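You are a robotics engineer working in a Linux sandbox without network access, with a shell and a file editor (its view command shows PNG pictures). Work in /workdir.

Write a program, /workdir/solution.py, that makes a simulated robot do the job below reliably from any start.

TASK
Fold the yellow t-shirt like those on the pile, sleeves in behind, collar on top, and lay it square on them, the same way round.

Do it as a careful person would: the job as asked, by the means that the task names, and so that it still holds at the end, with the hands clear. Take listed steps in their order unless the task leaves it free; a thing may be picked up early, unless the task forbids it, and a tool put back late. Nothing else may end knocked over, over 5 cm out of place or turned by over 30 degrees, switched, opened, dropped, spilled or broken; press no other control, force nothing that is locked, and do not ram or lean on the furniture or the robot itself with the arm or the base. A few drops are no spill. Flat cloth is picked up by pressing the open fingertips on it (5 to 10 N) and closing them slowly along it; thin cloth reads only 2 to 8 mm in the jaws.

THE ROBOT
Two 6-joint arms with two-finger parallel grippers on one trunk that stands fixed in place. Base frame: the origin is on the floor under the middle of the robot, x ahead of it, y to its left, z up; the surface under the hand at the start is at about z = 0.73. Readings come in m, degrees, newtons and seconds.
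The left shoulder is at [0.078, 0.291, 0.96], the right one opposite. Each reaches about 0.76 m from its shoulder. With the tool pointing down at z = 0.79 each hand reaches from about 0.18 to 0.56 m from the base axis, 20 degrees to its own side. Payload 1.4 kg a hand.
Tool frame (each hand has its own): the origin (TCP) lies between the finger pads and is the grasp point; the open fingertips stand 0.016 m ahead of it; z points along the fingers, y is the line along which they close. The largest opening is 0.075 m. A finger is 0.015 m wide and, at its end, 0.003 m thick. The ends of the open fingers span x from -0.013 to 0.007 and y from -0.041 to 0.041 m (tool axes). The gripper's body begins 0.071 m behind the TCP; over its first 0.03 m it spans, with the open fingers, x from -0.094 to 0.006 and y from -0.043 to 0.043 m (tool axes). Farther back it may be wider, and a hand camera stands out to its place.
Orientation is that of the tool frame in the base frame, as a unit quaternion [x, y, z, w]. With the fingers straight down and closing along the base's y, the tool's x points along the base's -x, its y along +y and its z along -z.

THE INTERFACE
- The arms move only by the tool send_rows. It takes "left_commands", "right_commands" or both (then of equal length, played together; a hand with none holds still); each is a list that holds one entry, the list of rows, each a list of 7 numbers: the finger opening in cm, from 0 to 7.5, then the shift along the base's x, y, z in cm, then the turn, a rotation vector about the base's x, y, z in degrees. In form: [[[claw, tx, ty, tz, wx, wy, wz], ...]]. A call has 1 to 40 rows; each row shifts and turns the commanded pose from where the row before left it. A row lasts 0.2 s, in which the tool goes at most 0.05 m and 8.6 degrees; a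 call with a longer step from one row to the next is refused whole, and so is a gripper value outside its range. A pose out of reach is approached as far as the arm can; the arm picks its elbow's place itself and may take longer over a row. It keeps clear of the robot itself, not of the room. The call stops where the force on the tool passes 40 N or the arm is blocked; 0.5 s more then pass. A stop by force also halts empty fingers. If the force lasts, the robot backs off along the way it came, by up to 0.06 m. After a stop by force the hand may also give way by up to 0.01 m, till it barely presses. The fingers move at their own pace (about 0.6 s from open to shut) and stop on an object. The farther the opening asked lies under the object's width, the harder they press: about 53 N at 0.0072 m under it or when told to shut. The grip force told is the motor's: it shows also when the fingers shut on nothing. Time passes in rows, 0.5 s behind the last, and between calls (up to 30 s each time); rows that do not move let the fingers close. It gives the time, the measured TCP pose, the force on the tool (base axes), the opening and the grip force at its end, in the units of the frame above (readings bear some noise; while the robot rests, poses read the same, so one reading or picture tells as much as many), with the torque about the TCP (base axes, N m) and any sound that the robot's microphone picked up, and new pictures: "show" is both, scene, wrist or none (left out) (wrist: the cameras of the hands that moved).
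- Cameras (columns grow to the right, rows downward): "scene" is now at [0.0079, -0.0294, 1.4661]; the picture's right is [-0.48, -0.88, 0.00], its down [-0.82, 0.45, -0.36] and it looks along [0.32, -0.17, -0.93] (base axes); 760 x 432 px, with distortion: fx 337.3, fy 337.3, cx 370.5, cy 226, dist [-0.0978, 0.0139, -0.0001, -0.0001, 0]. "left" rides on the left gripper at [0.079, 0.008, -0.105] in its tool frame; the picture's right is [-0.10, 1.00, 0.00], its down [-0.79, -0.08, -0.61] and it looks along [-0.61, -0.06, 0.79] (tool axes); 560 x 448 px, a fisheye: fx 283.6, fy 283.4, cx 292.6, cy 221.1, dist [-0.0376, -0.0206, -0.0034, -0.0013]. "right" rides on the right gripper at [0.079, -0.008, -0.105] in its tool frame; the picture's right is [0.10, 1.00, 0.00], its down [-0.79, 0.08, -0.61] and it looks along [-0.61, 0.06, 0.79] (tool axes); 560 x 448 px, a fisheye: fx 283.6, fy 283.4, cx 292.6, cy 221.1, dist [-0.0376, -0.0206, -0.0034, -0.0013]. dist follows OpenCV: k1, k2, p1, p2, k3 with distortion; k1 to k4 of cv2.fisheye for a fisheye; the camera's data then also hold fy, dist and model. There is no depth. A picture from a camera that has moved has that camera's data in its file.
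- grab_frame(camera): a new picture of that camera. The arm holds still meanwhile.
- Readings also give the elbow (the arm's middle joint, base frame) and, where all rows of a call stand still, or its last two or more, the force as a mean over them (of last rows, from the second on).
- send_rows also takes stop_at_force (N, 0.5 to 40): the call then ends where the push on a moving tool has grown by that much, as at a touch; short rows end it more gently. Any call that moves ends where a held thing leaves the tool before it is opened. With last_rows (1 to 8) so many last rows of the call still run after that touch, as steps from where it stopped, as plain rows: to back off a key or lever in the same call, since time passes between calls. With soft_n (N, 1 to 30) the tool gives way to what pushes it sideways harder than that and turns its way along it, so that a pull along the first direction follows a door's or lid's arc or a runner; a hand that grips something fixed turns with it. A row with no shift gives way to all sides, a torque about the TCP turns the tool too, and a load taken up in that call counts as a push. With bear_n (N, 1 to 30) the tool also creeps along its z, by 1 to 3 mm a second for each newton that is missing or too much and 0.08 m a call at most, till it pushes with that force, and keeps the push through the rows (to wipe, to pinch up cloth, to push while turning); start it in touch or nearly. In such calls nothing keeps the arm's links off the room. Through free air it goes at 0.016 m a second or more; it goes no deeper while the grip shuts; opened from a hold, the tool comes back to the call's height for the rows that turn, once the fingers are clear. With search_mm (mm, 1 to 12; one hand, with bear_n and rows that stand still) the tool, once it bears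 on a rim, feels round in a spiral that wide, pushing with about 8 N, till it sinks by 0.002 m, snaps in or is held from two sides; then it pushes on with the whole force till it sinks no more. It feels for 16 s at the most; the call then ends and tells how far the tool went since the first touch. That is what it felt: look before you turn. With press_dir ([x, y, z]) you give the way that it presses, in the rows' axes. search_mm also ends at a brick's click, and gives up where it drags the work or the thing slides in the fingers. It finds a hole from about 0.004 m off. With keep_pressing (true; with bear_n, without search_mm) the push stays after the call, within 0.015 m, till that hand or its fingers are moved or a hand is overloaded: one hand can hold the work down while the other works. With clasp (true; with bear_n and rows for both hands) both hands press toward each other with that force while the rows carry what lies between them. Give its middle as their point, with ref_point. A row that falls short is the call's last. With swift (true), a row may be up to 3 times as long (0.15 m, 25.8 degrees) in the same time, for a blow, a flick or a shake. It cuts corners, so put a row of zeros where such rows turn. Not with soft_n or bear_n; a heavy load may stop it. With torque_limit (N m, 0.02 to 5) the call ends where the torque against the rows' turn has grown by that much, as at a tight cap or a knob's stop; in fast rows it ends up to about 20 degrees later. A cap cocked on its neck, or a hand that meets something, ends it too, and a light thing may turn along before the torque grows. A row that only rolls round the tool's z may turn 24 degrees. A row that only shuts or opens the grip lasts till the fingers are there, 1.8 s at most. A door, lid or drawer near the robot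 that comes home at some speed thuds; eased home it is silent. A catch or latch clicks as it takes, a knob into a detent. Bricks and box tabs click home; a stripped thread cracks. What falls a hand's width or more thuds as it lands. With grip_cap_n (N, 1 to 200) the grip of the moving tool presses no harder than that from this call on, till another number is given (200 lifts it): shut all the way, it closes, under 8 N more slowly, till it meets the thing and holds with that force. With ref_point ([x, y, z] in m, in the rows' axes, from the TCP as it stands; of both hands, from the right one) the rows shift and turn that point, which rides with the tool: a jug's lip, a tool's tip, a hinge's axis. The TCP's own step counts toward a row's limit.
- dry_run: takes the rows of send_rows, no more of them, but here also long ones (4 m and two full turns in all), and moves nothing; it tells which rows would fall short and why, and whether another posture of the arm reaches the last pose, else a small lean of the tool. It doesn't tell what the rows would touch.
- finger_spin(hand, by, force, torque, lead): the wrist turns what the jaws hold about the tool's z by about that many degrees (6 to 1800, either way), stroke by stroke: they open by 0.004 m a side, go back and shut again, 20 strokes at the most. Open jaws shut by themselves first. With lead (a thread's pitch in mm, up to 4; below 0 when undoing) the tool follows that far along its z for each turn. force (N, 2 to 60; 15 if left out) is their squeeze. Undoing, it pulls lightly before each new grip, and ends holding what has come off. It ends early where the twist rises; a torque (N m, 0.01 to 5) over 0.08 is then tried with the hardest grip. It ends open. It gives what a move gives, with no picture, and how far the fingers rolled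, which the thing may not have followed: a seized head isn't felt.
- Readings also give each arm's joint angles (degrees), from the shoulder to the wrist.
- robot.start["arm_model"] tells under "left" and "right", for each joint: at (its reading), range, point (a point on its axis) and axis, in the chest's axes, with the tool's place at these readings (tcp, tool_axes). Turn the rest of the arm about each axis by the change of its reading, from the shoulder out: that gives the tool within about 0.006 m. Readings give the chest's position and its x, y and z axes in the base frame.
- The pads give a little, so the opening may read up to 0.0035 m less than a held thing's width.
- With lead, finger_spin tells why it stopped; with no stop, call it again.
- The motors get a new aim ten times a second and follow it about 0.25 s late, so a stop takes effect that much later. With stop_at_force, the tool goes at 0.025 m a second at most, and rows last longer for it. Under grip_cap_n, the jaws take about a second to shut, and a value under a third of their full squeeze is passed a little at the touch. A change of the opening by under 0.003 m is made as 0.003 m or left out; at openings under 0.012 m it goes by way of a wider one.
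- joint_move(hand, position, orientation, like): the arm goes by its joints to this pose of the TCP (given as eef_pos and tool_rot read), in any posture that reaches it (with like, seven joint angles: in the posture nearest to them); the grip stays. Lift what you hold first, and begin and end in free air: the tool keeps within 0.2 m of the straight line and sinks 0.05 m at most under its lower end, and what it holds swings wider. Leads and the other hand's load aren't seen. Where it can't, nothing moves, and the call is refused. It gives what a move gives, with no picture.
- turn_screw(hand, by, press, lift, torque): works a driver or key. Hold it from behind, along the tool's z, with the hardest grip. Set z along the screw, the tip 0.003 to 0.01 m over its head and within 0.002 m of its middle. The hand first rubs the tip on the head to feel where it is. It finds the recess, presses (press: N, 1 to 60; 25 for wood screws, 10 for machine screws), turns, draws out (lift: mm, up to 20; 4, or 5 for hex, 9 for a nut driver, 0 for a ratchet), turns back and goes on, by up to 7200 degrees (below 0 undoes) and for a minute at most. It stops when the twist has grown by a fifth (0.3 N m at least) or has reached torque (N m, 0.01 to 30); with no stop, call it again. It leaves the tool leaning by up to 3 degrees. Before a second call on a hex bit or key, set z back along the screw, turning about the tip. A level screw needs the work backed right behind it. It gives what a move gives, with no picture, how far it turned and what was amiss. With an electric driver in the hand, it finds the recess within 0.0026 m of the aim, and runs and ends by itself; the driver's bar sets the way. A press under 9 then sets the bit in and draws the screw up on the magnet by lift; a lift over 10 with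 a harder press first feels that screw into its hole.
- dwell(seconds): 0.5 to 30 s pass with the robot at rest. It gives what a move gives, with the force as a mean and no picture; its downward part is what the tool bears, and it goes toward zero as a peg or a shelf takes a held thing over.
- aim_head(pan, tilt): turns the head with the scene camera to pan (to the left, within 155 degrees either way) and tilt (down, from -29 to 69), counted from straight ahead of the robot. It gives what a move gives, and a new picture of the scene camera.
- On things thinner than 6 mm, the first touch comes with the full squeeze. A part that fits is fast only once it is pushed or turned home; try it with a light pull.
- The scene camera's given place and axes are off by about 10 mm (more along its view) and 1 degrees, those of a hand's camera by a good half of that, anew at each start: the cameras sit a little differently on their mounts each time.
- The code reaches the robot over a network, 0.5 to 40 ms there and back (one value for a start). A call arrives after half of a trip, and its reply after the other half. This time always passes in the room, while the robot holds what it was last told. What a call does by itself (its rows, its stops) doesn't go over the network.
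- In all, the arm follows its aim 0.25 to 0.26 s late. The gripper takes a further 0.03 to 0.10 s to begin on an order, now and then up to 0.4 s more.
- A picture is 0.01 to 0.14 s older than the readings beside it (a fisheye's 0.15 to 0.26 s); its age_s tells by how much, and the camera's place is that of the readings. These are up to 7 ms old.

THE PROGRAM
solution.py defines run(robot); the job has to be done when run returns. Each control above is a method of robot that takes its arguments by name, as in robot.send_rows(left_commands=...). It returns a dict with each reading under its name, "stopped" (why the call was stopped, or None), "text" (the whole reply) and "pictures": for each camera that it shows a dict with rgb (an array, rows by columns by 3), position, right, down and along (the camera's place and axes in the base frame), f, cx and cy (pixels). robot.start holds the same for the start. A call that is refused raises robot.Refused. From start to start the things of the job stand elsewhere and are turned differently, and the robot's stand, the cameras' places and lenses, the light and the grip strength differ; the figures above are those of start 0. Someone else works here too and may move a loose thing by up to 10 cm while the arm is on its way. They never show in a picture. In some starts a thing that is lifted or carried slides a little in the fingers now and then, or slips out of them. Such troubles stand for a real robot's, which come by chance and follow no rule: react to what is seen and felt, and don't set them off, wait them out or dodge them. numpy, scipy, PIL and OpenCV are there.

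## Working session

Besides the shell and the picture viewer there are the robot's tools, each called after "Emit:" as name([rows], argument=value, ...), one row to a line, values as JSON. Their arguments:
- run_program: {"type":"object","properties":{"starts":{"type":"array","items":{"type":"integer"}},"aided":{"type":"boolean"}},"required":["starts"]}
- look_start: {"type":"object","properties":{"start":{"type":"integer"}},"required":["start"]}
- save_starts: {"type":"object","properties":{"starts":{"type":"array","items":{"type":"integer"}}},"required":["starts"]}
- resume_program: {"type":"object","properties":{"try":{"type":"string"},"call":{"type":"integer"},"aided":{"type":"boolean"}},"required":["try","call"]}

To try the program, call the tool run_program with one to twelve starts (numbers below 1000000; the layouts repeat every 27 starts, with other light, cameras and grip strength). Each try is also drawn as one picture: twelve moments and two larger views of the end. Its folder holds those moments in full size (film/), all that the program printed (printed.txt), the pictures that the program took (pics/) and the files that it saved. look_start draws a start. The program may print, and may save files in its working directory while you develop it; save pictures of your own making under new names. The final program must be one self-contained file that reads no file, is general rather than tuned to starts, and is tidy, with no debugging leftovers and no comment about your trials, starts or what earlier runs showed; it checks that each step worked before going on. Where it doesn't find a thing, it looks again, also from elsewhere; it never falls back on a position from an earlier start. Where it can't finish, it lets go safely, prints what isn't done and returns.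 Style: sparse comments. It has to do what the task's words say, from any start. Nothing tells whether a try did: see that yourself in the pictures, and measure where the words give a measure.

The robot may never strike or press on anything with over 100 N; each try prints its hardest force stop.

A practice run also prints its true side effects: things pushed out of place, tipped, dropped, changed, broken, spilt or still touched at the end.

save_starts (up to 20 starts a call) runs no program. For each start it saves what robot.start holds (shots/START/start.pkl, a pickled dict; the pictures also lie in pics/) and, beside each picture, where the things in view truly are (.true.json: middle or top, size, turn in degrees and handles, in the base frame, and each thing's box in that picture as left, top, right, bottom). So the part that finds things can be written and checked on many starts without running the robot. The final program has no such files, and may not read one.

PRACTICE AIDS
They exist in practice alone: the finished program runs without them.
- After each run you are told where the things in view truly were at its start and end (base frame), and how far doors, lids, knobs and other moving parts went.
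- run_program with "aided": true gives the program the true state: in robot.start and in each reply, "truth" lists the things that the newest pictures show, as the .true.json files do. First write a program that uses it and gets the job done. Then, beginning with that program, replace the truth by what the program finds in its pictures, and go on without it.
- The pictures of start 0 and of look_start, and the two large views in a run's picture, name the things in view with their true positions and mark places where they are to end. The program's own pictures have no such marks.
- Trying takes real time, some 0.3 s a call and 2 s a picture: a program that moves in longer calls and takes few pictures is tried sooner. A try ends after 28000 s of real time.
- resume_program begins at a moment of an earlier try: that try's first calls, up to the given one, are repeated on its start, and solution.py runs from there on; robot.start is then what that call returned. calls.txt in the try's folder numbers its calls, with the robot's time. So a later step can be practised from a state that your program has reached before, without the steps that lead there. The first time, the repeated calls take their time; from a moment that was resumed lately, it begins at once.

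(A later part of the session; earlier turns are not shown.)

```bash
        return Stop(tips, {h: (frame.heading, 12, -s * lean) for h, s in SIDE.items()}, **options)

    def shortfall(self, pile):
        """How far the pile has to come to the right for the right hand to reach over it."""
        room = Room(self.arms.drift, self.room.wall, pile)
        for shift in np.arange(0, 0.26, 0.01):
            room.pile = pile.moved(0, -shift)
            stops = [self.carry_stop(room.pile, u, PILE_HEIGHT + z, 0.048) for u, z in ((self.touch, 0.1), (self.end, 0.016))]
            fits = [room.postures(Stop({'right': s.tips['right']}, s.angles), CARRYING) for s in stops]
            if all(over < 0.002 and cost < 900 for _, over, cost in fits):
                break
        return shift

    def slide_pile(self, pile, layers, shift):
        """Pushes the pile sideways by its foot, with both fingertips of the left hand."""
        side, arms = -np.sign(shift), self.arms

        def stop(v, z, **options):
            return Stop({'left': pile.at(-0.005, side * v, z)}, {'left': (pile.heading + 90 * side, -12, 0)}, 7.5, **options)

        arms.go(self.room.route([stop(0.13, 0.14), stop(0.125, 0.06)], (6, 1, 6)), 'wrist')
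        self.correct(['left'], layers)
        sag = np.clip(arms.read('left')[0][2] - arms.aim['left'][0][2], -0.012, 0.008)
        end = 0.09 - abs(shift)
        path = [stop(0.118, 0.01 - sag, step=0.02), stop(0.095, 0.01 - sag, step=0.012), stop(end, 0.01 - sag, step=0.012),
                stop(end + 0.035, 0.02, step=0.02), stop(end + 0.045, 0.14)]
        for point in path:
            self.room.pile = pile.moved(0, side * min(0, side * pile.local(point.tips['left'])[1] - 0.09) if point is path[2] else 0) if point in path[:3] else pile.moved(0, shift)
            self.room.route([point], (6, 1, 6))
        arms.go(path[:3])
        arms.go(path[3:])
        self.look()

    def bring_pile(self):
        for _ in range(3):
            self.room.pile, layers = self.find_pile()
            shift = self.shortfall(self.room.pile)
            note('pile', self.room.pile.origin, self.room.pile.heading, shift)  # DEBUG
            if not shift:
                return
            self.slide_pile(self.room.pile, layers, -shift - 0.012)

    def gather(self, edges, heading, layers):
        """One finger comes down inside each side edge; the other sweeps in along the mat, under all layers."""
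        wide = self.depth + 0.016

        def stop(hands, gap, press=0.0, z=0.0, out=0.0, **options):
            lean = np.interp(gap, [0.015, wide], [30, 12])
            angles = {h: (heading, 10, -lean * SIDE[h]) for h in hands}
            inward, up = self.depth - out - gap / 2 * np.cos(np.radians(lean)), 0.003 + z + gap / 2 * np.sin(np.radians(lean))
            tips = {h: edges[h] - unit(heading + 90) * SIDE[h] * inward + UP * up for h in hands}
            return Stop({h: p - give(h, p, angles[h]) * press for h, p in tips.items()}, angles, 100 * gap if gap > 0.01 else 0, **options)

        self.arms.go([stop(SIDE, wide, z=0.12, out=0.05), stop(SIDE, wide, z=0.045, out=0.01)], 'wrist')
        self.correct(SIDE, layers)
        todo = list(SIDE)
        for attempt in range(3):
            path = [stop(todo, wide, z=0.03), stop(todo, wide, rows=3), stop(todo, wide, 3 + attempt, rows=2)]
            self.arms.go(path + [stop(todo, gap, 3 + attempt) for gap in np.linspace(wide, 0.016, 11)[1:]] + [stop(todo, 0.01, 3)], 'wrist')
            todo = [h for h in todo if self.arms.gap(h) < GATHERED]
            if not todo or attempt == 2:
                return
            self.arms.go([stop(todo, wide, z=0.01, rows=4), stop(todo, wide, z=0.045)])
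            edges = {h: p - unit(heading) * 0.012 * (h in todo) for h, p in edges.items()}

    def stack(self):
        """Takes the packet by both sides and lays it on the pile, far end first."""
        arms, room = self.arms, self.room
        room.pile, layers = self.find_pile()
        pile, on_mat = room.pile, dict(arms.drift)
        arms.go(room.route([self.carry_stop(pile, 0, PILE_HEIGHT + z, half, claw=1.5) for z, half in ((0.16, 0.07), (0.06, 0.052))], CARRYING), 'wrist')
        self.correct(SIDE, layers)
        on_pile = dict(arms.drift)
        arms.go(room.route([self.carry_stop(pile, -0.03, PILE_HEIGHT + 0.15, 0.07)], CARRYING))
        arms.drift.update(on_mat)

        view, low = self.view(0.02), self.view(0.012)
        mark = self.find(view)
        mask = low.garment(mark)
        packet = low.straightened(mark, mask, -0.045, 0.06).moved(self.grip - PRINT)
        note('packet', packet.origin, packet.heading, low.sides(packet, mask, [-0.055, -0.03, 0, 0.03, 0.06, 0.08]), packet.local(GRID[mask]).min(0), packet.local(GRID[mask]).max(0))  # DEBUG
        left, right = np.median(low.sides(packet, mask, [-0.01, 0, 0.01]), 0)
        self.gather({'left': packet.at(0, left), 'right': packet.at(0, right)}, packet.heading, view.print_layers(0.003) + [Layer(0, mask, low.height, 0.006)])
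        packet, half = packet.moved(0, (left + right) / 2), (left - right) / 2 - self.depth + 0.004
        top = min(0.03, room.wall - 0.17 - packet.origin[0])
        rise = room.route([self.carry_stop(packet, min(top, 0) * 0.3, 0.04, half, 32, rows=3), self.carry_stop(packet, top * 0.7, 0.1, half, step=0.025),
                           self.carry_stop(packet, top, 0.19, half, step=0.025)], CARRYING)
        arms.go(rise, 'both')

        start, over, turned = packet.at(top), pile.at(self.touch), pile.heading - packet.heading
        path = []
        for f in (0.33, 0.66, 1):
            stop = self.carry_stop(Frame(start + (over - start) * f, packet.heading + turned * f), 0, 0.19, half, step=0.025)
            stop.tips = {h: p + (1 - f) * (on_pile[h] - arms.drift[h]) for h, p in stop.tips.items()}
            path.append(stop)
        arms.drift.update(on_pile)
        arms.go(room.route(path, CARRYING, arms.angles()))
        lay = [(self.touch, 0.1), (self.touch - 0.035, 0.075), (self.end + 0.01, 0.04), (self.end, 0.016)]
        arms.go(room.route([self.carry_stop(pile, u, PILE_HEIGHT + z, half, step=0.015) for u, z in lay], CARRYING, arms.angles()), 'wrist')
        tips, angles = {h: arms.tip(h) for h in SIDE}, arms.angles()

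        def apart(v, z, **options):
            return Stop({h: tips[h] + pile.n * s * v + UP * z for h, s in SIDE.items()}, angles, **options)

        arms.go([apart(0.012, 0, claw=3.0, rows=3)] + room.route([apart(0.045, 0.005, rows=3), apart(0.06, 0.06), apart(0.06, 0.13)], guess=angles))
        room.pile_height = 2 * PILE_HEIGHT
        self.look()

    def return_pile(self):
        shift = self.room.pile.local(self.home.origin)[1]
        if shift > 0.025:
            view = self.view(PILE_HEIGHT + 0.02)
            self.wary = False
            self.slide_pile(self.room.pile, view.print_layers(0.004), shift)

    # ---- the whole

    def attempt(self, step, *args):
        """Where a step finds things otherwise than seen, it lets go, looks again and begins anew."""
        for left in (2, 1, 0):
            self.wary = left == 2
            try:
                return step(*args)
            except Again as why:
                note('AGAIN', why)  # DEBUG
                if not left:
                    raise
                self.retreat()

    def retreat(self):
        if self.room and min(self.arms.tip(h)[2] for h in SIDE) < TABLE + 0.1:
            self.let_go()
        self.look()

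    def work(self):
        self.attempt(self.survey)
        self.attempt(self.calibrate)
        self.attempt(self.fold_side, self.attempt(self.fold_side, 0))
        self.attempt(self.fold_half)
        self.attempt(self.bring_pile)
        self.attempt(self.stack)
        self.return_pile()


def run(robot):
    job = Job(robot)
    try:
        job.work()
    except (Unfinished, robot.Refused) as why:
        print('Not done: the shirt is not folded on the pile;', why)
        job.retreat()
E
cat > src/5_debug.py <<'E'


import time as _time, json as _json, sys as _sys
_T0 = _time.time()
np.set_printoptions(precision=3, suppress=True, linewidth=200)
def _fmt(v):
    if isinstance(v, np.ndarray): return str(v.round(3).tolist()).replace(', ', ',')
    if isinstance(v, dict): return ' '.join(k[0] + _fmt(x) for k, x in v.items())
    return '%.3f' % v if isinstance(v, float) else str(v)
def log(*a): print(*[_fmt(v) for v in a], file=open('log.txt', 'a'))
def note(tag, *a):
    if tag == 'locate' and hasattr(locate, 'info'):
        x, n = locate.info; return log('   locate', a[0][0], 'change', (a[1][:2] * 1000).round().astype(int), 'd', (x[:3] * 1000).round().astype(int), 'rot', np.degrees(x[3:]).round().astype(int), 'k %.2f n %d' % (a[2], n))
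    log('  #' + tag, *a)
_go, _route, _N = Arms.go, Room.route, [0]
_JOB = []
def _truth(L):
    T = L.get('truth') or []
    t = [t for t in T if t['name'] == 'yellow t-shirt']; p = [t for t in T if t['name'].startswith('folded')]
    if t and p:
        p.sort(key=lambda q: -q['centre'][2]); F = Frame(p[0]['centre'], p[0]['yaw'] + 90); t = t[0]
        if np.linalg.norm(F.local(A(t['centre']))) > 0.1: F = Frame((0, 0), 0)
        log('  #truth corners', F.local(A(t['corners'])), 'own', F.local(A(t['own_corners'])), 'neck', F.local(A(t['neck'])), 'top', t['top_z'], 'pile', [(q['centre'][:2], q['yaw'] + 90) for q in p])
def _logged(s, stops, show=None):
    f = _sys._getframe(1); tag = f.f_code.co_name
    if tag == 'look': tag = 'look_' + f.f_back.f_code.co_name
    ok = _go(s, stops, show); L = s.last
    msg = '%-16s r%.0f t%.1f' % (tag[:16], _time.time() - _T0, L['time'])
    for h in SIDE:
        if any(h in k.tips for k in stops):
            p, R = s.read(h); want = [k.tips[h] for k in stops if h in k.tips][-1] - s.drift[h]
            msg += ' | %s %.3f %.3f %.3f (%d %d %d) e%s Fz %.0f g %.1f/%.0f' % (h[0], *p, *angles_of(R), _fmt(((p - want) * 1000).round().astype(int)), L[h + '_wrist_force'][2], L[h + '_finger_gap'] * 1000, L[h + '_finger_force'])
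    log(msg)
    for line in L['text'].split('\n'):
        if line and line.split(':')[0].split('_')[0] not in ('time', 'left', 'right', 'chest position', 'chest axes', 'head pan, tilt', 'stops so far') and 'joints allow' not in line and 'pictures' not in line and 'hardest' not in line: log('    !', line[:200])
    if show and not getattr(s.robot, 'fake', 0):
        from PIL import Image
        _N[0] += 1
        for name, c in L.get('pictures', {}).items():
            f = 'p%02d_%s_%s' % (_N[0], tag, name); d = {k: (v.tolist() if hasattr(v, 'tolist') else v) for k, v in c.items() if k != 'rgb'}
            if name in SIDE: d.update(tip=s.read(name)[0].tolist(), quat=L[name + '_tool_rot'], gap=s.gap(name), drift=s.drift[name].tolist(), lens=_JOB[0].lens[name].tolist())
            else: d.update(eye=_JOB[0].eye.tolist(), truth=L.get('truth'))
            Image.fromarray(c['rgb']).save(f + '.png'); _json.dump(d, open(f + '.json', 'w'))
        if show != 'wrist': _truth(L)
    return ok
def _routed(s, stops, *a, **k):
    _route(s, stops, *a, **k)
    for q in stops:
        o = s.strain(q.tips, A([[q.angles[h] for h in q.tips]]))[0]
        if o.max() > 0.004: log('      posture', _sys._getframe(1).f_code.co_name, q.tips, {h: A(v).round() for h, v in q.angles.items()}, 'bad %.3f' % o.max(), (['reach', 'close', 'q4', 'q6', 'table', 'wall', 'side', 'stand', 'sill', 'pile'] * len(q.tips) + ['arms'])[o.argmax()])
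    return stops
Arms.go, Room.route = _logged, _routed
_init = Job.__init__
def _made(s, robot):
    _init(s, robot); _JOB[:] = [s]
    k = VARIANT.get(round(robot.start['pictures']['scene']['f'], 2) if 'scene' in robot.start['pictures'] else 0, {}); s.__dict__.update(k); log('variant', str(k))
Job.__init__ = _made
E
cat > build.py <<'E'
import sys,glob,pickle,re,os
def build(variants=None,extra='',final=False):
    t=''.join(open(f).read() for f in sorted(glob.glob('/workdir/src/[1-4]*.py')))
    if final: t=''.join(l for l in t.splitlines(True) if '# DEBUG' not in l)
    else:
        V={}
        for s,k in (variants or {}).items(): V[round(pickle.load(open(f'/workdir/shots/{s}/start.pkl','rb'))['pictures']['scene']['f'],2)]=k
        assert len(V)==len(variants or {})
        t+=open('/workdir/src/5_debug.py').read()+'VARIANT = %r\n'%V+extra
    open('/workdir/solution.py','w').write(t)
if __name__=='__main__': build(final='final' in sys.argv)
E
python3 build.py; python3 -c "import solution"; wc -l solution.py
```

```text
934 solution.py
```

```bash
cd /workdir; ls; wc -l src/*; cat build.py; cat src/1_head.py src/2_kin.py
```

```text
base.py
build.py
dry.py
exp.py
exp_010.py
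exp_015.py
exp_016.py
exp_017.py
exp_018.py
exp_022.py
exp_fold1.py
fake.py
fit2.py
fit3.py
fit4.py
fitcol.py
head.py
kin.py
kin_018.py
lib.py
look.py
old
pics
reach.py
rep.py
runs
scan.py
see.py
see_022.py
see_new.py
setlay.py
setvar.py
sh.py
sh2.py
shots
solution.py
src
start0
t1.py
t2.py
t3.py
t4.py
t5.py
t6.py
v
   67 src/1_head.py
  184 src/2_kin.py
  218 src/3_see.py
  407 src/4_job.py
   57 src/5_debug.py
  933 total
import sys,glob,pickle,re,os
def build(variants=None,extra='',final=False):
    t=''.join(open(f).read() for f in sorted(glob.glob('/workdir/src/[1-4]*.py')))
    if final: t=''.join(l for l in t.splitlines(True) if '# DEBUG' not in l)
    else:
        V={}
        for s,k in (variants or {}).items(): V[round(pickle.load(open(f'/workdir/shots/{s}/start.pkl','rb'))['pictures']['scene']['f'],2)]=k
        assert len(V)==len(variants or {})
        t+=open('/workdir/src/5_debug.py').read()+'VARIANT = %r\n'%V+extra
    open('/workdir/solution.py','w').write(t)
if __name__=='__main__': build(final='final' in sys.argv)
"""Folds the flat t-shirt (sides under, then the lower half under) and lays it on the pile."""
import cv2
import numpy as np
from scipy.ndimage import binary_fill_holes, map_coordinates
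from scipy.optimize import least_squares
from scipy.spatial.transform import Rotation as Rot

A = np.array
UP = A([0, 0, 1.0])
SIDE = {'left': 1, 'right': -1}
TABLE = 0.73
PILE_HEIGHT = 0.041
TIP = A([0.004, 0, 0.016])


class Unfinished(Exception):
    pass


class Again(Unfinished):
    pass


def unit(a):
    return A([np.cos(np.radians(a)), np.sin(np.radians(a)), 0])


def heading_of(d):
    return np.degrees(np.arctan2(d[1], d[0]))


def dot(a, b):
    return (a * b).sum(-1, keepdims=True)


def other(hand):
    return 'left' if hand == 'right' else 'right'


def turn(angles):
    """(yaw, tilt, lean): tilt points the fingers ahead along yaw, lean to the left of it."""
    a = np.asarray(angles, float)
    return Rot.from_euler('ZXY', a[..., [0, 2, 1]] * [1, 1, -1] + [0, 0, 180], degrees=True)


def angles_of(R):
    e = (R * turn((0, 0, 0)).inv()).as_euler('ZXY', degrees=True)
    return A([e[0], -e[2], e[1]])


class Frame:
    """A place and heading on the table: u runs toward the collar, v to the left of that."""

    def __init__(self, origin, heading):
        self.origin, self.heading = A([*origin[:2], TABLE]), heading
        self.e, self.n = unit(heading), unit(heading + 90)

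    def at(self, u, v=0.0, z=0.0):
        return self.origin + self.e * u + self.n * v + UP * z

    def local(self, P):
        return (P[..., :2] - self.origin[:2]) @ A([self.e[:2], self.n[:2]]).T

    def moved(self, u, v=0.0, angle=0.0):
        return Frame(self.at(u, v), self.heading + angle)


# ---------------------------------------------------------------- the arms' shape and reach

SHELL = A([[x, y, z, 0.004] for x in (-0.092, 0.004) for y in (-0.052, 0.052) for z in (-0.073, -0.101)]
          + [[0.079 + a, b, -0.105 + c, 0.004] for a in (-0.015, 0.015) for b in (-0.015, 0.015) for c in (-0.015, 0.015)]
          + [[-0.06, 0, -0.045, 0.006], [-0.03, 0, -0.02, 0.006], [-0.044, 0, -0.125, 0.033]])
HAND_BALLS = A([[-0.06, -0.025, -0.09, 0.022], [-0.06, 0.025, -0.09, 0.022], [-0.02, -0.02, -0.084, 0.022],
                [-0.02, 0.02, -0.084, 0.022], [-0.047, 0, -0.135, 0.027], [0.079, 0, -0.11, 0.018],
                [0.04, 0, -0.118, 0.008], [-0.02, 0, -0.035, 0.02], [0, 0, 0, 0.015]])
WRIST_BALLS = A([[0.005, 0.009, 0.031], [0.07, 0.021, 0.032], [0.074, -0.009, 0.03], [0.012, 0.078, 0.037],
                 [0.009, 0.056, 0.045]])
FORE_BALLS = A([[0.008, 0, 0.044], [0.049, 0, 0.03], [0.09, 0.02, 0.033], [0.13, 0.035, 0.038], [0.17, 0.04, 0.04],
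                [0.21, 0.04, 0.04], [0.252, 0, 0.05]])
RADII = np.r_[HAND_BALLS[:, 3], WRIST_BALLS[:, 2], FORE_BALLS[:, 2], 0.07, 0.05, 0.045, 0.045]
UPPER, FORE, WRIST = 0.264, 0.2521, 0.0739


def chain(hand, tip, M):
    """Joint places, joint axes and joint overshoots of an arm, for tool axes M (n, 3, 3)."""
    base = A([0.06, 0.3 * SIDE[hand], 0.96])
    wrist = tip - M @ (TIP + [0.044, 0, 0.1675])
    er = (wrist - base) * [1, 1, 0]
    er /= np.sqrt(dot(er, er))
    z = M[..., 2]
    pitch = np.arctan2(dot(z, er), z[:, 2:]) % (2 * np.pi)
    fore = wrist - WRIST * (np.sin(pitch) * er + np.cos(pitch) * UP)
    r, h = dot(fore - base, er) - 0.02, fore[:, 2:] - base[2]
    span = np.hypot(r, h)
    bend = np.arccos(np.clip((span ** 2 - UPPER ** 2 - FORE ** 2) / (2 * UPPER * FORE), -1, 1))
    q2 = np.arctan2(r, h) - np.arctan2(FORE * np.sin(bend), UPPER + FORE * np.cos(bend))
    q4 = np.degrees(pitch - q2 - bend) - 13.74
    out = np.sin(pitch) * UP - np.cos(pitch) * er
    q6 = np.degrees(np.arctan2(dot(M[..., 1], out), -dot(M[..., 0], out)))
    shoulder = base + 0.02 * er
    elbow = shoulder + UPPER * (np.sin(q2) * er + np.cos(q2) * UP)
    across = np.cross(UP, er)
    places = np.stack([base + 0 * er, shoulder, elbow, fore, wrist, wrist], 1)
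    axes = np.stack([UP + 0 * er, across, across, across, out, z], 1)
    return places, axes, np.hstack([span - 0.497, 0.15 - span, 0.002 * (abs(q4) - 82), 0.002 * (abs(q6) - 112)])


def give(hand, tip, angles):
    """How far the soft joints let the tip go for each newton pushing it up."""
    places, axes, _ = chain(hand, tip, turn([angles]).as_matrix())
    J = np.cross(axes[0], tip - places[0])
    return (J.T / [80, 80, 80, 30, 30, 30]) @ J[:, 2]


def arm_balls(hand, tip, M):
    places, axes, joints = chain(hand, tip, M)
    shoulder, elbow, fore, wrist = (places[:, i, None] for i in range(1, 5))
    along = (elbow - fore) / FORE
    balls = [tip + (HAND_BALLS[:, :3] - TIP) @ M.transpose(0, 2, 1),
             wrist + WRIST_BALLS[:, :1] * axes[:, 4, None] + WRIST_BALLS[:, 1:2] * (fore - wrist) / WRIST,
             fore + FORE_BALLS[:, :1] * along + FORE_BALLS[:, 1:2] * np.cross(axes[:, 2, None], along),
             shoulder + (elbow - shoulder) * A([[0], [0.25], [0.5], [0.75]])]
    return np.hstack(balls), joints


def outside(*gaps):
    g = np.stack(gaps)
    return np.sqrt((np.maximum(g, 0) ** 2).sum(0)) + np.minimum(g.max(0), 0)


class Stop:
    """A point of a path: fingertip places on the map, tool angles and opening (cm) by hand."""

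    def __init__(self, tips, angles=None, claw=None, step=0.04, rows=1):
        self.tips, self.angles, self.step, self.rows = tips, angles or {}, step, rows
        self.claw = claw if isinstance(claw, dict) else {} if claw is None else dict.fromkeys(tips, claw)


class Room:
    """What the arms have to keep clear of: table, walls, sill, stand, pile and each other."""

    def __init__(self, drift, wall, pile):
        self.drift, self.wall, self.pile, self.pile_height = drift, wall, pile, PILE_HEIGHT
        self.side = max(0.58, pile.origin[1] + 0.25)

    def strain(self, tips, angles):
        """Overshoots (m) of reach and clearance for angles (n, hands, 3)."""
        over, arms = [], []
        for i, (hand, tip) in enumerate(tips.items()):
            M = turn(angles[:, i]).as_matrix()
            tip = tip - self.drift[hand]
            balls, joints = arm_balls(hand, tip, M)
            arms.append(balls)
            P = np.hstack([tip + (SHELL[:, :3] - TIP) @ M.transpose(0, 2, 1), balls[:, 9:15]])
            x, y, z = np.moveaxis(P, -1, 0)
            stand = np.minimum(outside(x - 0.165, z - 0.865, 0.79 - z), outside(np.hypot(x - 0.06, abs(y) - 0.3) - 0.068, z - 1.02))
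            P = P + self.drift[hand]
            x, y, z = np.moveaxis(P, -1, 0)
            u, v = np.moveaxis(abs(self.pile.local(P)), -1, 0)
            gaps = [np.where(np.arange(P.shape[1]) < 16, z - TABLE, 1), self.wall - x, self.side - y, stand,
                    outside(self.wall - 0.062 - x, abs(z - 0.915) - 0.02), outside(u - 0.105, v - 0.095, z - TABLE - self.pile_height)]
            over += [joints, 0.012 - (np.stack(gaps, 1) - np.r_[SHELL[:, 3], RADII[9:15] + 0.003]).min(2)]
        if len(arms) == 2:
            apart = np.linalg.norm(arms[0][:, :, None] - arms[1][:, None], axis=3) - RADII[:, None] - RADII
            over.append(0.036 - apart.min((1, 2))[:, None])
        return np.hstack(over)

    def postures(self, stop, stiff=(1.5, 1, 1), guess=None):
        """The angles nearest to the stop's that are in reach and clear, their overshoot and their cost."""
        hands = list(stop.tips)
        wish = A([stop.angles[h] for h in hands], float).ravel()
        weight = A([stiff[h] if isinstance(stiff, dict) else stiff for h in hands]).ravel()

        def cost(X):
            over = self.strain(stop.tips, X.reshape(len(X), -1, 3))
            return np.hstack([(X - wish) * weight, 8000 * np.maximum(over, 0)])

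        def slope(x):
            c = cost(np.vstack([x, x + 0.05 * np.eye(len(x))]))
            return (c[1:] - c[0]).T / 0.05

        first = A([{**stop.angles, **(guess or {})}[h] for h in hands], float).ravel()
        best = None
        for k in ([0, 0, 0], [0, 20, 0], [0, -12, 0], [25, 10, 0], [-25, 10, 0]):
            fit = least_squares(lambda x: cost(x[None])[0], first + np.tile(k, len(hands)), slope, max_nfev=25, xtol=1e-3, ftol=1e-3)
            if best is None or fit.cost < best.cost:
                best = fit
            if best.fun[len(wish):].max() < 12:
                break
        return dict(zip(hands, best.x.reshape(-1, 3))), best.fun[len(wish):].max() / 8000, best.cost

    def route(self, stops, stiff=(1.5, 1, 1), guess=None):
        for stop in stops:
            stop.angles = guess = self.postures(stop, stiff, guess)[0]
        return stops


class Arms:
    """Plays paths as rows. A hand's drift is its fingertips' place on the map less their reading."""

    def __init__(self, robot):
        self.robot, self.last = robot, robot.start
        self.aim = {h: self.read(h) for h in SIDE}
        self.claw = {h: min(7.5, 100 * self.gap(h)) for h in SIDE}
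        self.drift = {h: np.zeros(3) for h in SIDE}

    def read(self, hand):
        R = Rot.from_quat(self.last[hand + '_tool_rot'])
        return A(self.last[hand + '_eef_pos']) + R.apply(TIP), R

    def gap(self, hand):
        return self.last[hand + '_finger_gap']

    def tip(self, hand):
        return self.aim[hand][0] + self.drift[hand]

    def angles(self, hands=SIDE):
        return {h: angles_of(self.aim[h][1]) for h in hands}

    def rows(self, stops):
        now = {h: (*self.aim[h], self.claw[h]) for h in SIDE if any(h in s.tips for s in stops)}
        rows = {h: [] for h in now}
        for stop in stops:
            goal = {h: (stop.tips[h] - self.drift[h] if h in stop.tips else p, turn(stop.angles[h]) if h in stop.angles else R,
                        stop.claw.get(h, claw)) for h, (p, R, claw) in now.items()}
            spins = {h: (goal[h][1] * now[h][1].inv()).as_rotvec(degrees=True) for h in now}
            n = int(np.ceil(max(stop.rows, *(np.linalg.norm(goal[h][0] - now[h][0]) / stop.step for h in now),
                                *(np.linalg.norm(spins[h]) / 8 for h in now))))
            for h, (p, R, claw) in now.items():
                f = np.arange(n + 1)[:, None] / n
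                tcp = p + (goal[h][0] - p) * f - (Rot.from_rotvec(spins[h] * f, degrees=True) * R).apply(TIP)
                claws = np.clip(claw + (goal[h][2] - claw) * f[1:], 0, 7.5)
                rows[h] += np.hstack([claws, 100 * np.diff(tcp, axis=0), np.tile(spins[h] / n, (n, 1))]).tolist()
            now = goal
        return rows, now

    def go(self, stops, show=None):
        """True if the whole path was played."""
        rows, end = self.rows(stops)
        count = len(next(iter(rows.values())))
        for i in range(0, count, 40):
            extra = {'show': show} if show and i + 40 >= count else {}
            self.last = self.robot.send_rows(**{h + '_commands': [r[i:i + 40]] for h, r in rows.items()}, **extra)
            cut = bool(self.last['stopped']) or 'out of reach' in self.last['text']
            if cut:
                break
        for h in rows:
            self.aim[h], self.claw[h] = self.read(h) if cut else end[h][:2], end[h][2]
        return not cut
```

```bash
cd /workdir; cat src/3_see.py
```

```text
# ---------------------------------------------------------------- seeing

RES = 0.002
ORIGIN = A([0.08, -0.56])
GRID = ORIGIN + RES * np.stack(np.mgrid[:370, :660], -1)
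HALF = [(0, 0.1505), (0.232, 0.15), (0.217, 0.187), (0.299, 0.238), (0.323, 0.2), (0.347, 0.157), (0.361, 0.122),
        (0.382, 0.069), (0.397, 0.051), (0.387, 0.031), (0.384, 0.012)]
OUTLINE = HALF + [(u, -v) for u, v in HALF[::-1]]
LENGTH, PRINT = 0.397, 0.269


def axes_of(cam):
    return A([cam['right'], cam['down'], cam['along']])


def project(cam, P):
    x, y, z = np.moveaxis((P - cam['position']) @ axes_of(cam).T, -1, 0)
    k = cam['dist']
    if cam['model'] == 'fisheye':
        r = np.hypot(x, y) + 1e-12
        t = np.arctan2(r, z)
        scale = t * np.polyval([*k[3::-1], 1], t * t) / r
    else:
        z = np.maximum(z, 0.05)
        scale = np.polyval([k[4], k[1], k[0], 1], np.minimum((x * x + y * y) / z ** 2, 3)) / z
    return np.stack([cam['f'] * x * scale + cam['cx'], cam['fy'] * y * scale + cam['cy']], -1)


def fisheye_rays(cam, pixels):
    p = (pixels - [cam['cx'], cam['cy']]) / [cam['f'], cam['fy']]
    r = t = np.sqrt(dot(p, p)) + 1e-9
    for _ in range(8):
        t = r / np.polyval([*cam['dist'][3::-1], 1], np.minimum(t * t, 1.3))
    return np.hstack([p / r * np.sin(t), np.cos(t)]) @ axes_of(cam)


def morph(mask, kind, size):
    return cv2.morphologyEx(mask.astype('u1'), kind, np.ones((size, size), 'u1')) > 0


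def colours(rgb):
    """Masks of the cloth, and of the green and red parts of its print."""
    r, g, b = np.moveaxis(cv2.GaussianBlur(np.ascontiguousarray(rgb), (0, 0), 0.7).astype('f4'), -1, 0)
    top = np.maximum(r, g) + 12
    yellow = (np.minimum(r, g) - b) / top > 0.3
    inside = morph(yellow, cv2.MORPH_CLOSE, rgb.shape[0] // 5 | 1)
    green = inside & ((g - r) / top > 0.13) & ((g - b) / top > 0.14)
    red = inside & ((r - g) / top > 0.34) & ((r - b) / top > 0.45)
    return morph(yellow | green | red, cv2.MORPH_CLOSE, 3), green, red


def pieces(mask, least):
    count, label, stats, _ = cv2.connectedComponentsWithStats(mask.astype('u1'))
    return [label == i for i in range(1, count) if stats[i, cv2.CC_STAT_AREA] * RES ** 2 > least]


def border(mask):
    """Places (row, column) half way between the pixels of a mask and their neighbours outside it."""
    return np.vstack([np.argwhere(mask[1:] != mask[:-1]) + [0.5, 0], np.argwhere(mask[:, 1:] != mask[:, :-1]) + [0, 0.5]])


def distance_field(mask):
    outer, inner = (cv2.distanceTransform(m.astype('u1'), cv2.DIST_L2, 0) for m in (~mask, mask))
    field = np.where(mask, 0.5 - inner, np.minimum(outer, 200) - 0.5) * RES
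    return lambda P: map_coordinates(field, ((P[:, :2] - ORIGIN) / RES).T, order=1, mode='nearest')


def drawn(shirt):
    corners = (A([shirt.at(u, v)[:2] for u, v in OUTLINE]) - ORIGIN)[:, ::-1] / RES
    return cv2.fillPoly(np.zeros(GRID.shape[:2], 'u1'), [np.round(corners * 16).astype('i4')], 1, shift=4) > 0


class Layer:
    """Edges on the map that a hand camera's edges of the same colour mask are matched with."""

    def __init__(self, colour, mask, height, blur, trusted=None):
        self.colour, self.field, self.z, self.blur = colour, distance_field(mask), TABLE + height, blur
        self.trusted = trusted or (lambda P: True)


class View:
    """The scene picture as seen from straight above, true for things of the given height."""

    def __init__(self, cam, height):
        self.height = height
        pixels = project(cam, np.dstack([GRID, np.full(GRID.shape[:2], TABLE + height)])).astype('f4')
        self.rgb = cv2.remap(np.ascontiguousarray(cam['rgb']), pixels[..., 0], pixels[..., 1], cv2.INTER_CUBIC)
        self.cloth, self.green, self.red = colours(self.rgb)

    def prints(self):
        """A frame for each print in view, at the middle of its green part."""
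        pots = [GRID[m].mean(0) for m in pieces(self.red, 2e-4)]
        found = []
        for m in pieces(morph(self.green, cv2.MORPH_DILATE, 3), 8e-4):
            plant = GRID[m & self.green].mean(0)
            pot = min(pots, key=lambda p: np.linalg.norm(p - plant), default=plant)
            if 0.025 < np.linalg.norm(plant - pot) < 0.07:
                found.append(Frame(plant, heading_of(plant - pot)))
        return found

    def garment(self, mark):
        """The cloth that bears this print."""
        cell = tuple(np.round((mark.origin[:2] - ORIGIN) / RES).astype(int))
        for m in pieces(morph(self.cloth, cv2.MORPH_OPEN, 3), 0.01):
            m = binary_fill_holes(m)
            if m[cell]:
                return m
        raise Again('no cloth is seen round the print')

    def sides(self, frame, mask, rows):
        """The left and right edges (v) of the cloth at these places along it (u)."""
        u, v = frame.local(GRID[mask]).T
        bands = [v[abs(u - row) < 0.004] for row in rows]
        return A([(b.max(), b.min()) if len(b) else (0, 0) for b in bands])

    def straightened(self, mark, mask, first, last):
        """The print's frame, set on the line midway between the cloth's sides."""
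        rows = np.linspace(first, last, 15)
        middle = self.sides(mark, mask, rows).mean(1)
        i, j = np.triu_indices(len(rows), 3)
        slope = np.median((middle[j] - middle[i]) / (rows[j] - rows[i]))
        return mark.moved(0, np.median(middle - slope * rows), np.degrees(slope))

    def print_layers(self, blur):
        return [Layer(1, self.green, self.height, blur), Layer(2, self.red, self.height, blur)]

    def wall(self, shirt):
        """The mat's far edge shows where the wall begins."""
        collar = shirt.at(LENGTH)
        level = np.log(np.median(self.rgb[:, abs(GRID[0, :, 1] - collar[1]) < 0.17, 0], 1) + 8.0)
        x, rise = GRID[2:-2, 0, 0], level[4:] - level[:-4]
        edges = x[(x > collar[0] + 0.006) & (x < collar[0] + 0.25) & (rise > 0.13)]
        return (edges[0] if len(edges) else collar[0]) + 0.017

    def flat_shirt(self, mark, folded=0):
        """The frame of a flat shirt (origin at the hem), the share of its outline that agrees, and its scale."""
        def open_part(uv):
            return (uv[:, 0] > 0.06) & (abs(uv[:, 1]) < 0.27) & (uv[:, 1] * folded < 0.045)

        model, frame = Frame((0.3, 0), 0), mark.moved(-PRINT)
        field = distance_field(drawn(model))
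        P = ORIGIN + RES * border(self.garment(mark))
        P = P[open_part(frame.local(P))]

        def misses(x):
            return np.r_[field(Frame(x[:2], x[2]).local(P) / x[3] + model.origin[:2]), (x[3] - 1) * (5 if folded else 0.2)]

        x = [*frame.origin[:2], frame.heading, 1]
        for scale in (0.01, 0.003):
            x = least_squares(misses, x, loss='soft_l1' if scale > 0.005 else 'cauchy', f_scale=scale, x_scale=[0.01, 0.01, 2, 0.02]).x
        frame = Frame(x[:2], x[2]).moved((x[3] - 1) * PRINT)
        rim = ORIGIN + RES * border(drawn(frame))
        return frame, np.mean(abs(distance_field(self.cloth)(rim[open_part(frame.local(rim))])) < 0.012), x[3]


def finger_ends(tip, R, gap):
    return tip + R.apply([[0.003, s * (gap / 2 + 0.0015), 0] for s in (-1, 1)])


def lens_shift(cam, tip, R, gap):
    """The hand camera's true place less its given one (tool axes), from the dark fingertips against the cloth."""
    red = cv2.GaussianBlur(np.ascontiguousarray(cam['rgb']), (0, 0), 0.6)[..., 0].astype('f4')
    ends, seen = finger_ends(tip, R, gap), []
    for col, row in np.round(project(cam, ends)).astype(int):
        patch = red[row - 45:row + 55, col - 45:col + 46]
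        dark = patch < 0.5 * (np.percentile(patch[:12], 30) + np.percentile(patch[-15:], 10))
        label = cv2.connectedComponents(dark.astype('u1'))[1]
        finger = np.argwhere(label == np.bincount(label[-1], dark[-1]).argmax())
        top = finger[:, 0].min()
        if top < 3:
            return None
        seen.append([col - 45 + finger[finger[:, 0] < top + 3, 1].mean(), row - 45 + top])
    rays = fisheye_rays(cam, A(seen))
    across = np.eye(3) - rays[:, :, None] * rays[:, None]
    shift = R.inv().apply(np.linalg.solve(across.sum(0), np.einsum('nij,nj->i', across, ends)) - cam['position'])
    return shift if np.linalg.norm(shift) < 0.035 else None


def locate(cam, tip, R, gap, layers, prior):
    """The fingertips' place on the map less their reading, and the share of the picture's edges that agree."""
    masks = colours(cam['rgb'])
    ends = project(cam, finger_ends(tip, R, gap))
    middle, span = ends.mean(0), abs(ends[1, 0] - ends[0, 0]) / 2
    sets = []
    for layer in layers:
        pixels = border(masks[layer.colour])[::5, ::-1]
        right, down = (pixels - middle).T
        free = ((down < -12) | (abs(right) > span + 25 + 0.8 * down)) & (down < 110)
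        free &= np.hypot(pixels[:, 0] - cam['cx'], pixels[:, 1] - cam['cy']) < 0.93 * cam['f']
        rays = fisheye_rays(cam, pixels[free])
        reach = (layer.z - cam['position'][2]) / np.minimum(rays[:, 2], -1e-3)
        P = cam['position'] + prior + rays * reach[:, None]
        keep = (reach < 0.35) & (rays[:, 2] < -0.25) & (abs(layer.field(P)) < 0.1) & layer.trusted(P)
        sets.append((rays[keep], layer, np.hypot(layer.blur, 0.007 * reach[keep] / rays[keep, 2])))
    count = sum(len(rays) for rays, *_ in sets)
    if count < 25:
        return prior, 0.0

    def misses(x):
        spin = Rot.from_rotvec(x[3:]).as_matrix()
        eye, out = tip + x[:3] + spin @ (cam['position'] - tip), []
        for rays, layer, blur in sets:
            rays = rays @ spin.T
            out.append(layer.field(eye + rays * (layer.z - eye[2]) / np.minimum(rays[:, 2:], -0.05)) / blur)
        return np.concatenate(out)

    spread = A([0.02, 0.02, 0.003, 0.05, 0.05, 0.06])
    x = start = np.r_[prior, 0, 0, 0]
    for wide in (8, 3, 1.2):
        def cost(x):
            m = misses(x)
            return np.r_[np.sign(m) * wide * np.sqrt(np.log1p((m / wide) ** 2) * 25 / count), (x - start) / spread]

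        x = least_squares(cost, x, x_scale=spread, max_nfev=25, xtol=1e-4, ftol=1e-4).x
    locate.info = x, count  # DEBUG
    return x[:3] * [1, 1, 0], np.mean(abs(misses(x)) < 1.5)
```

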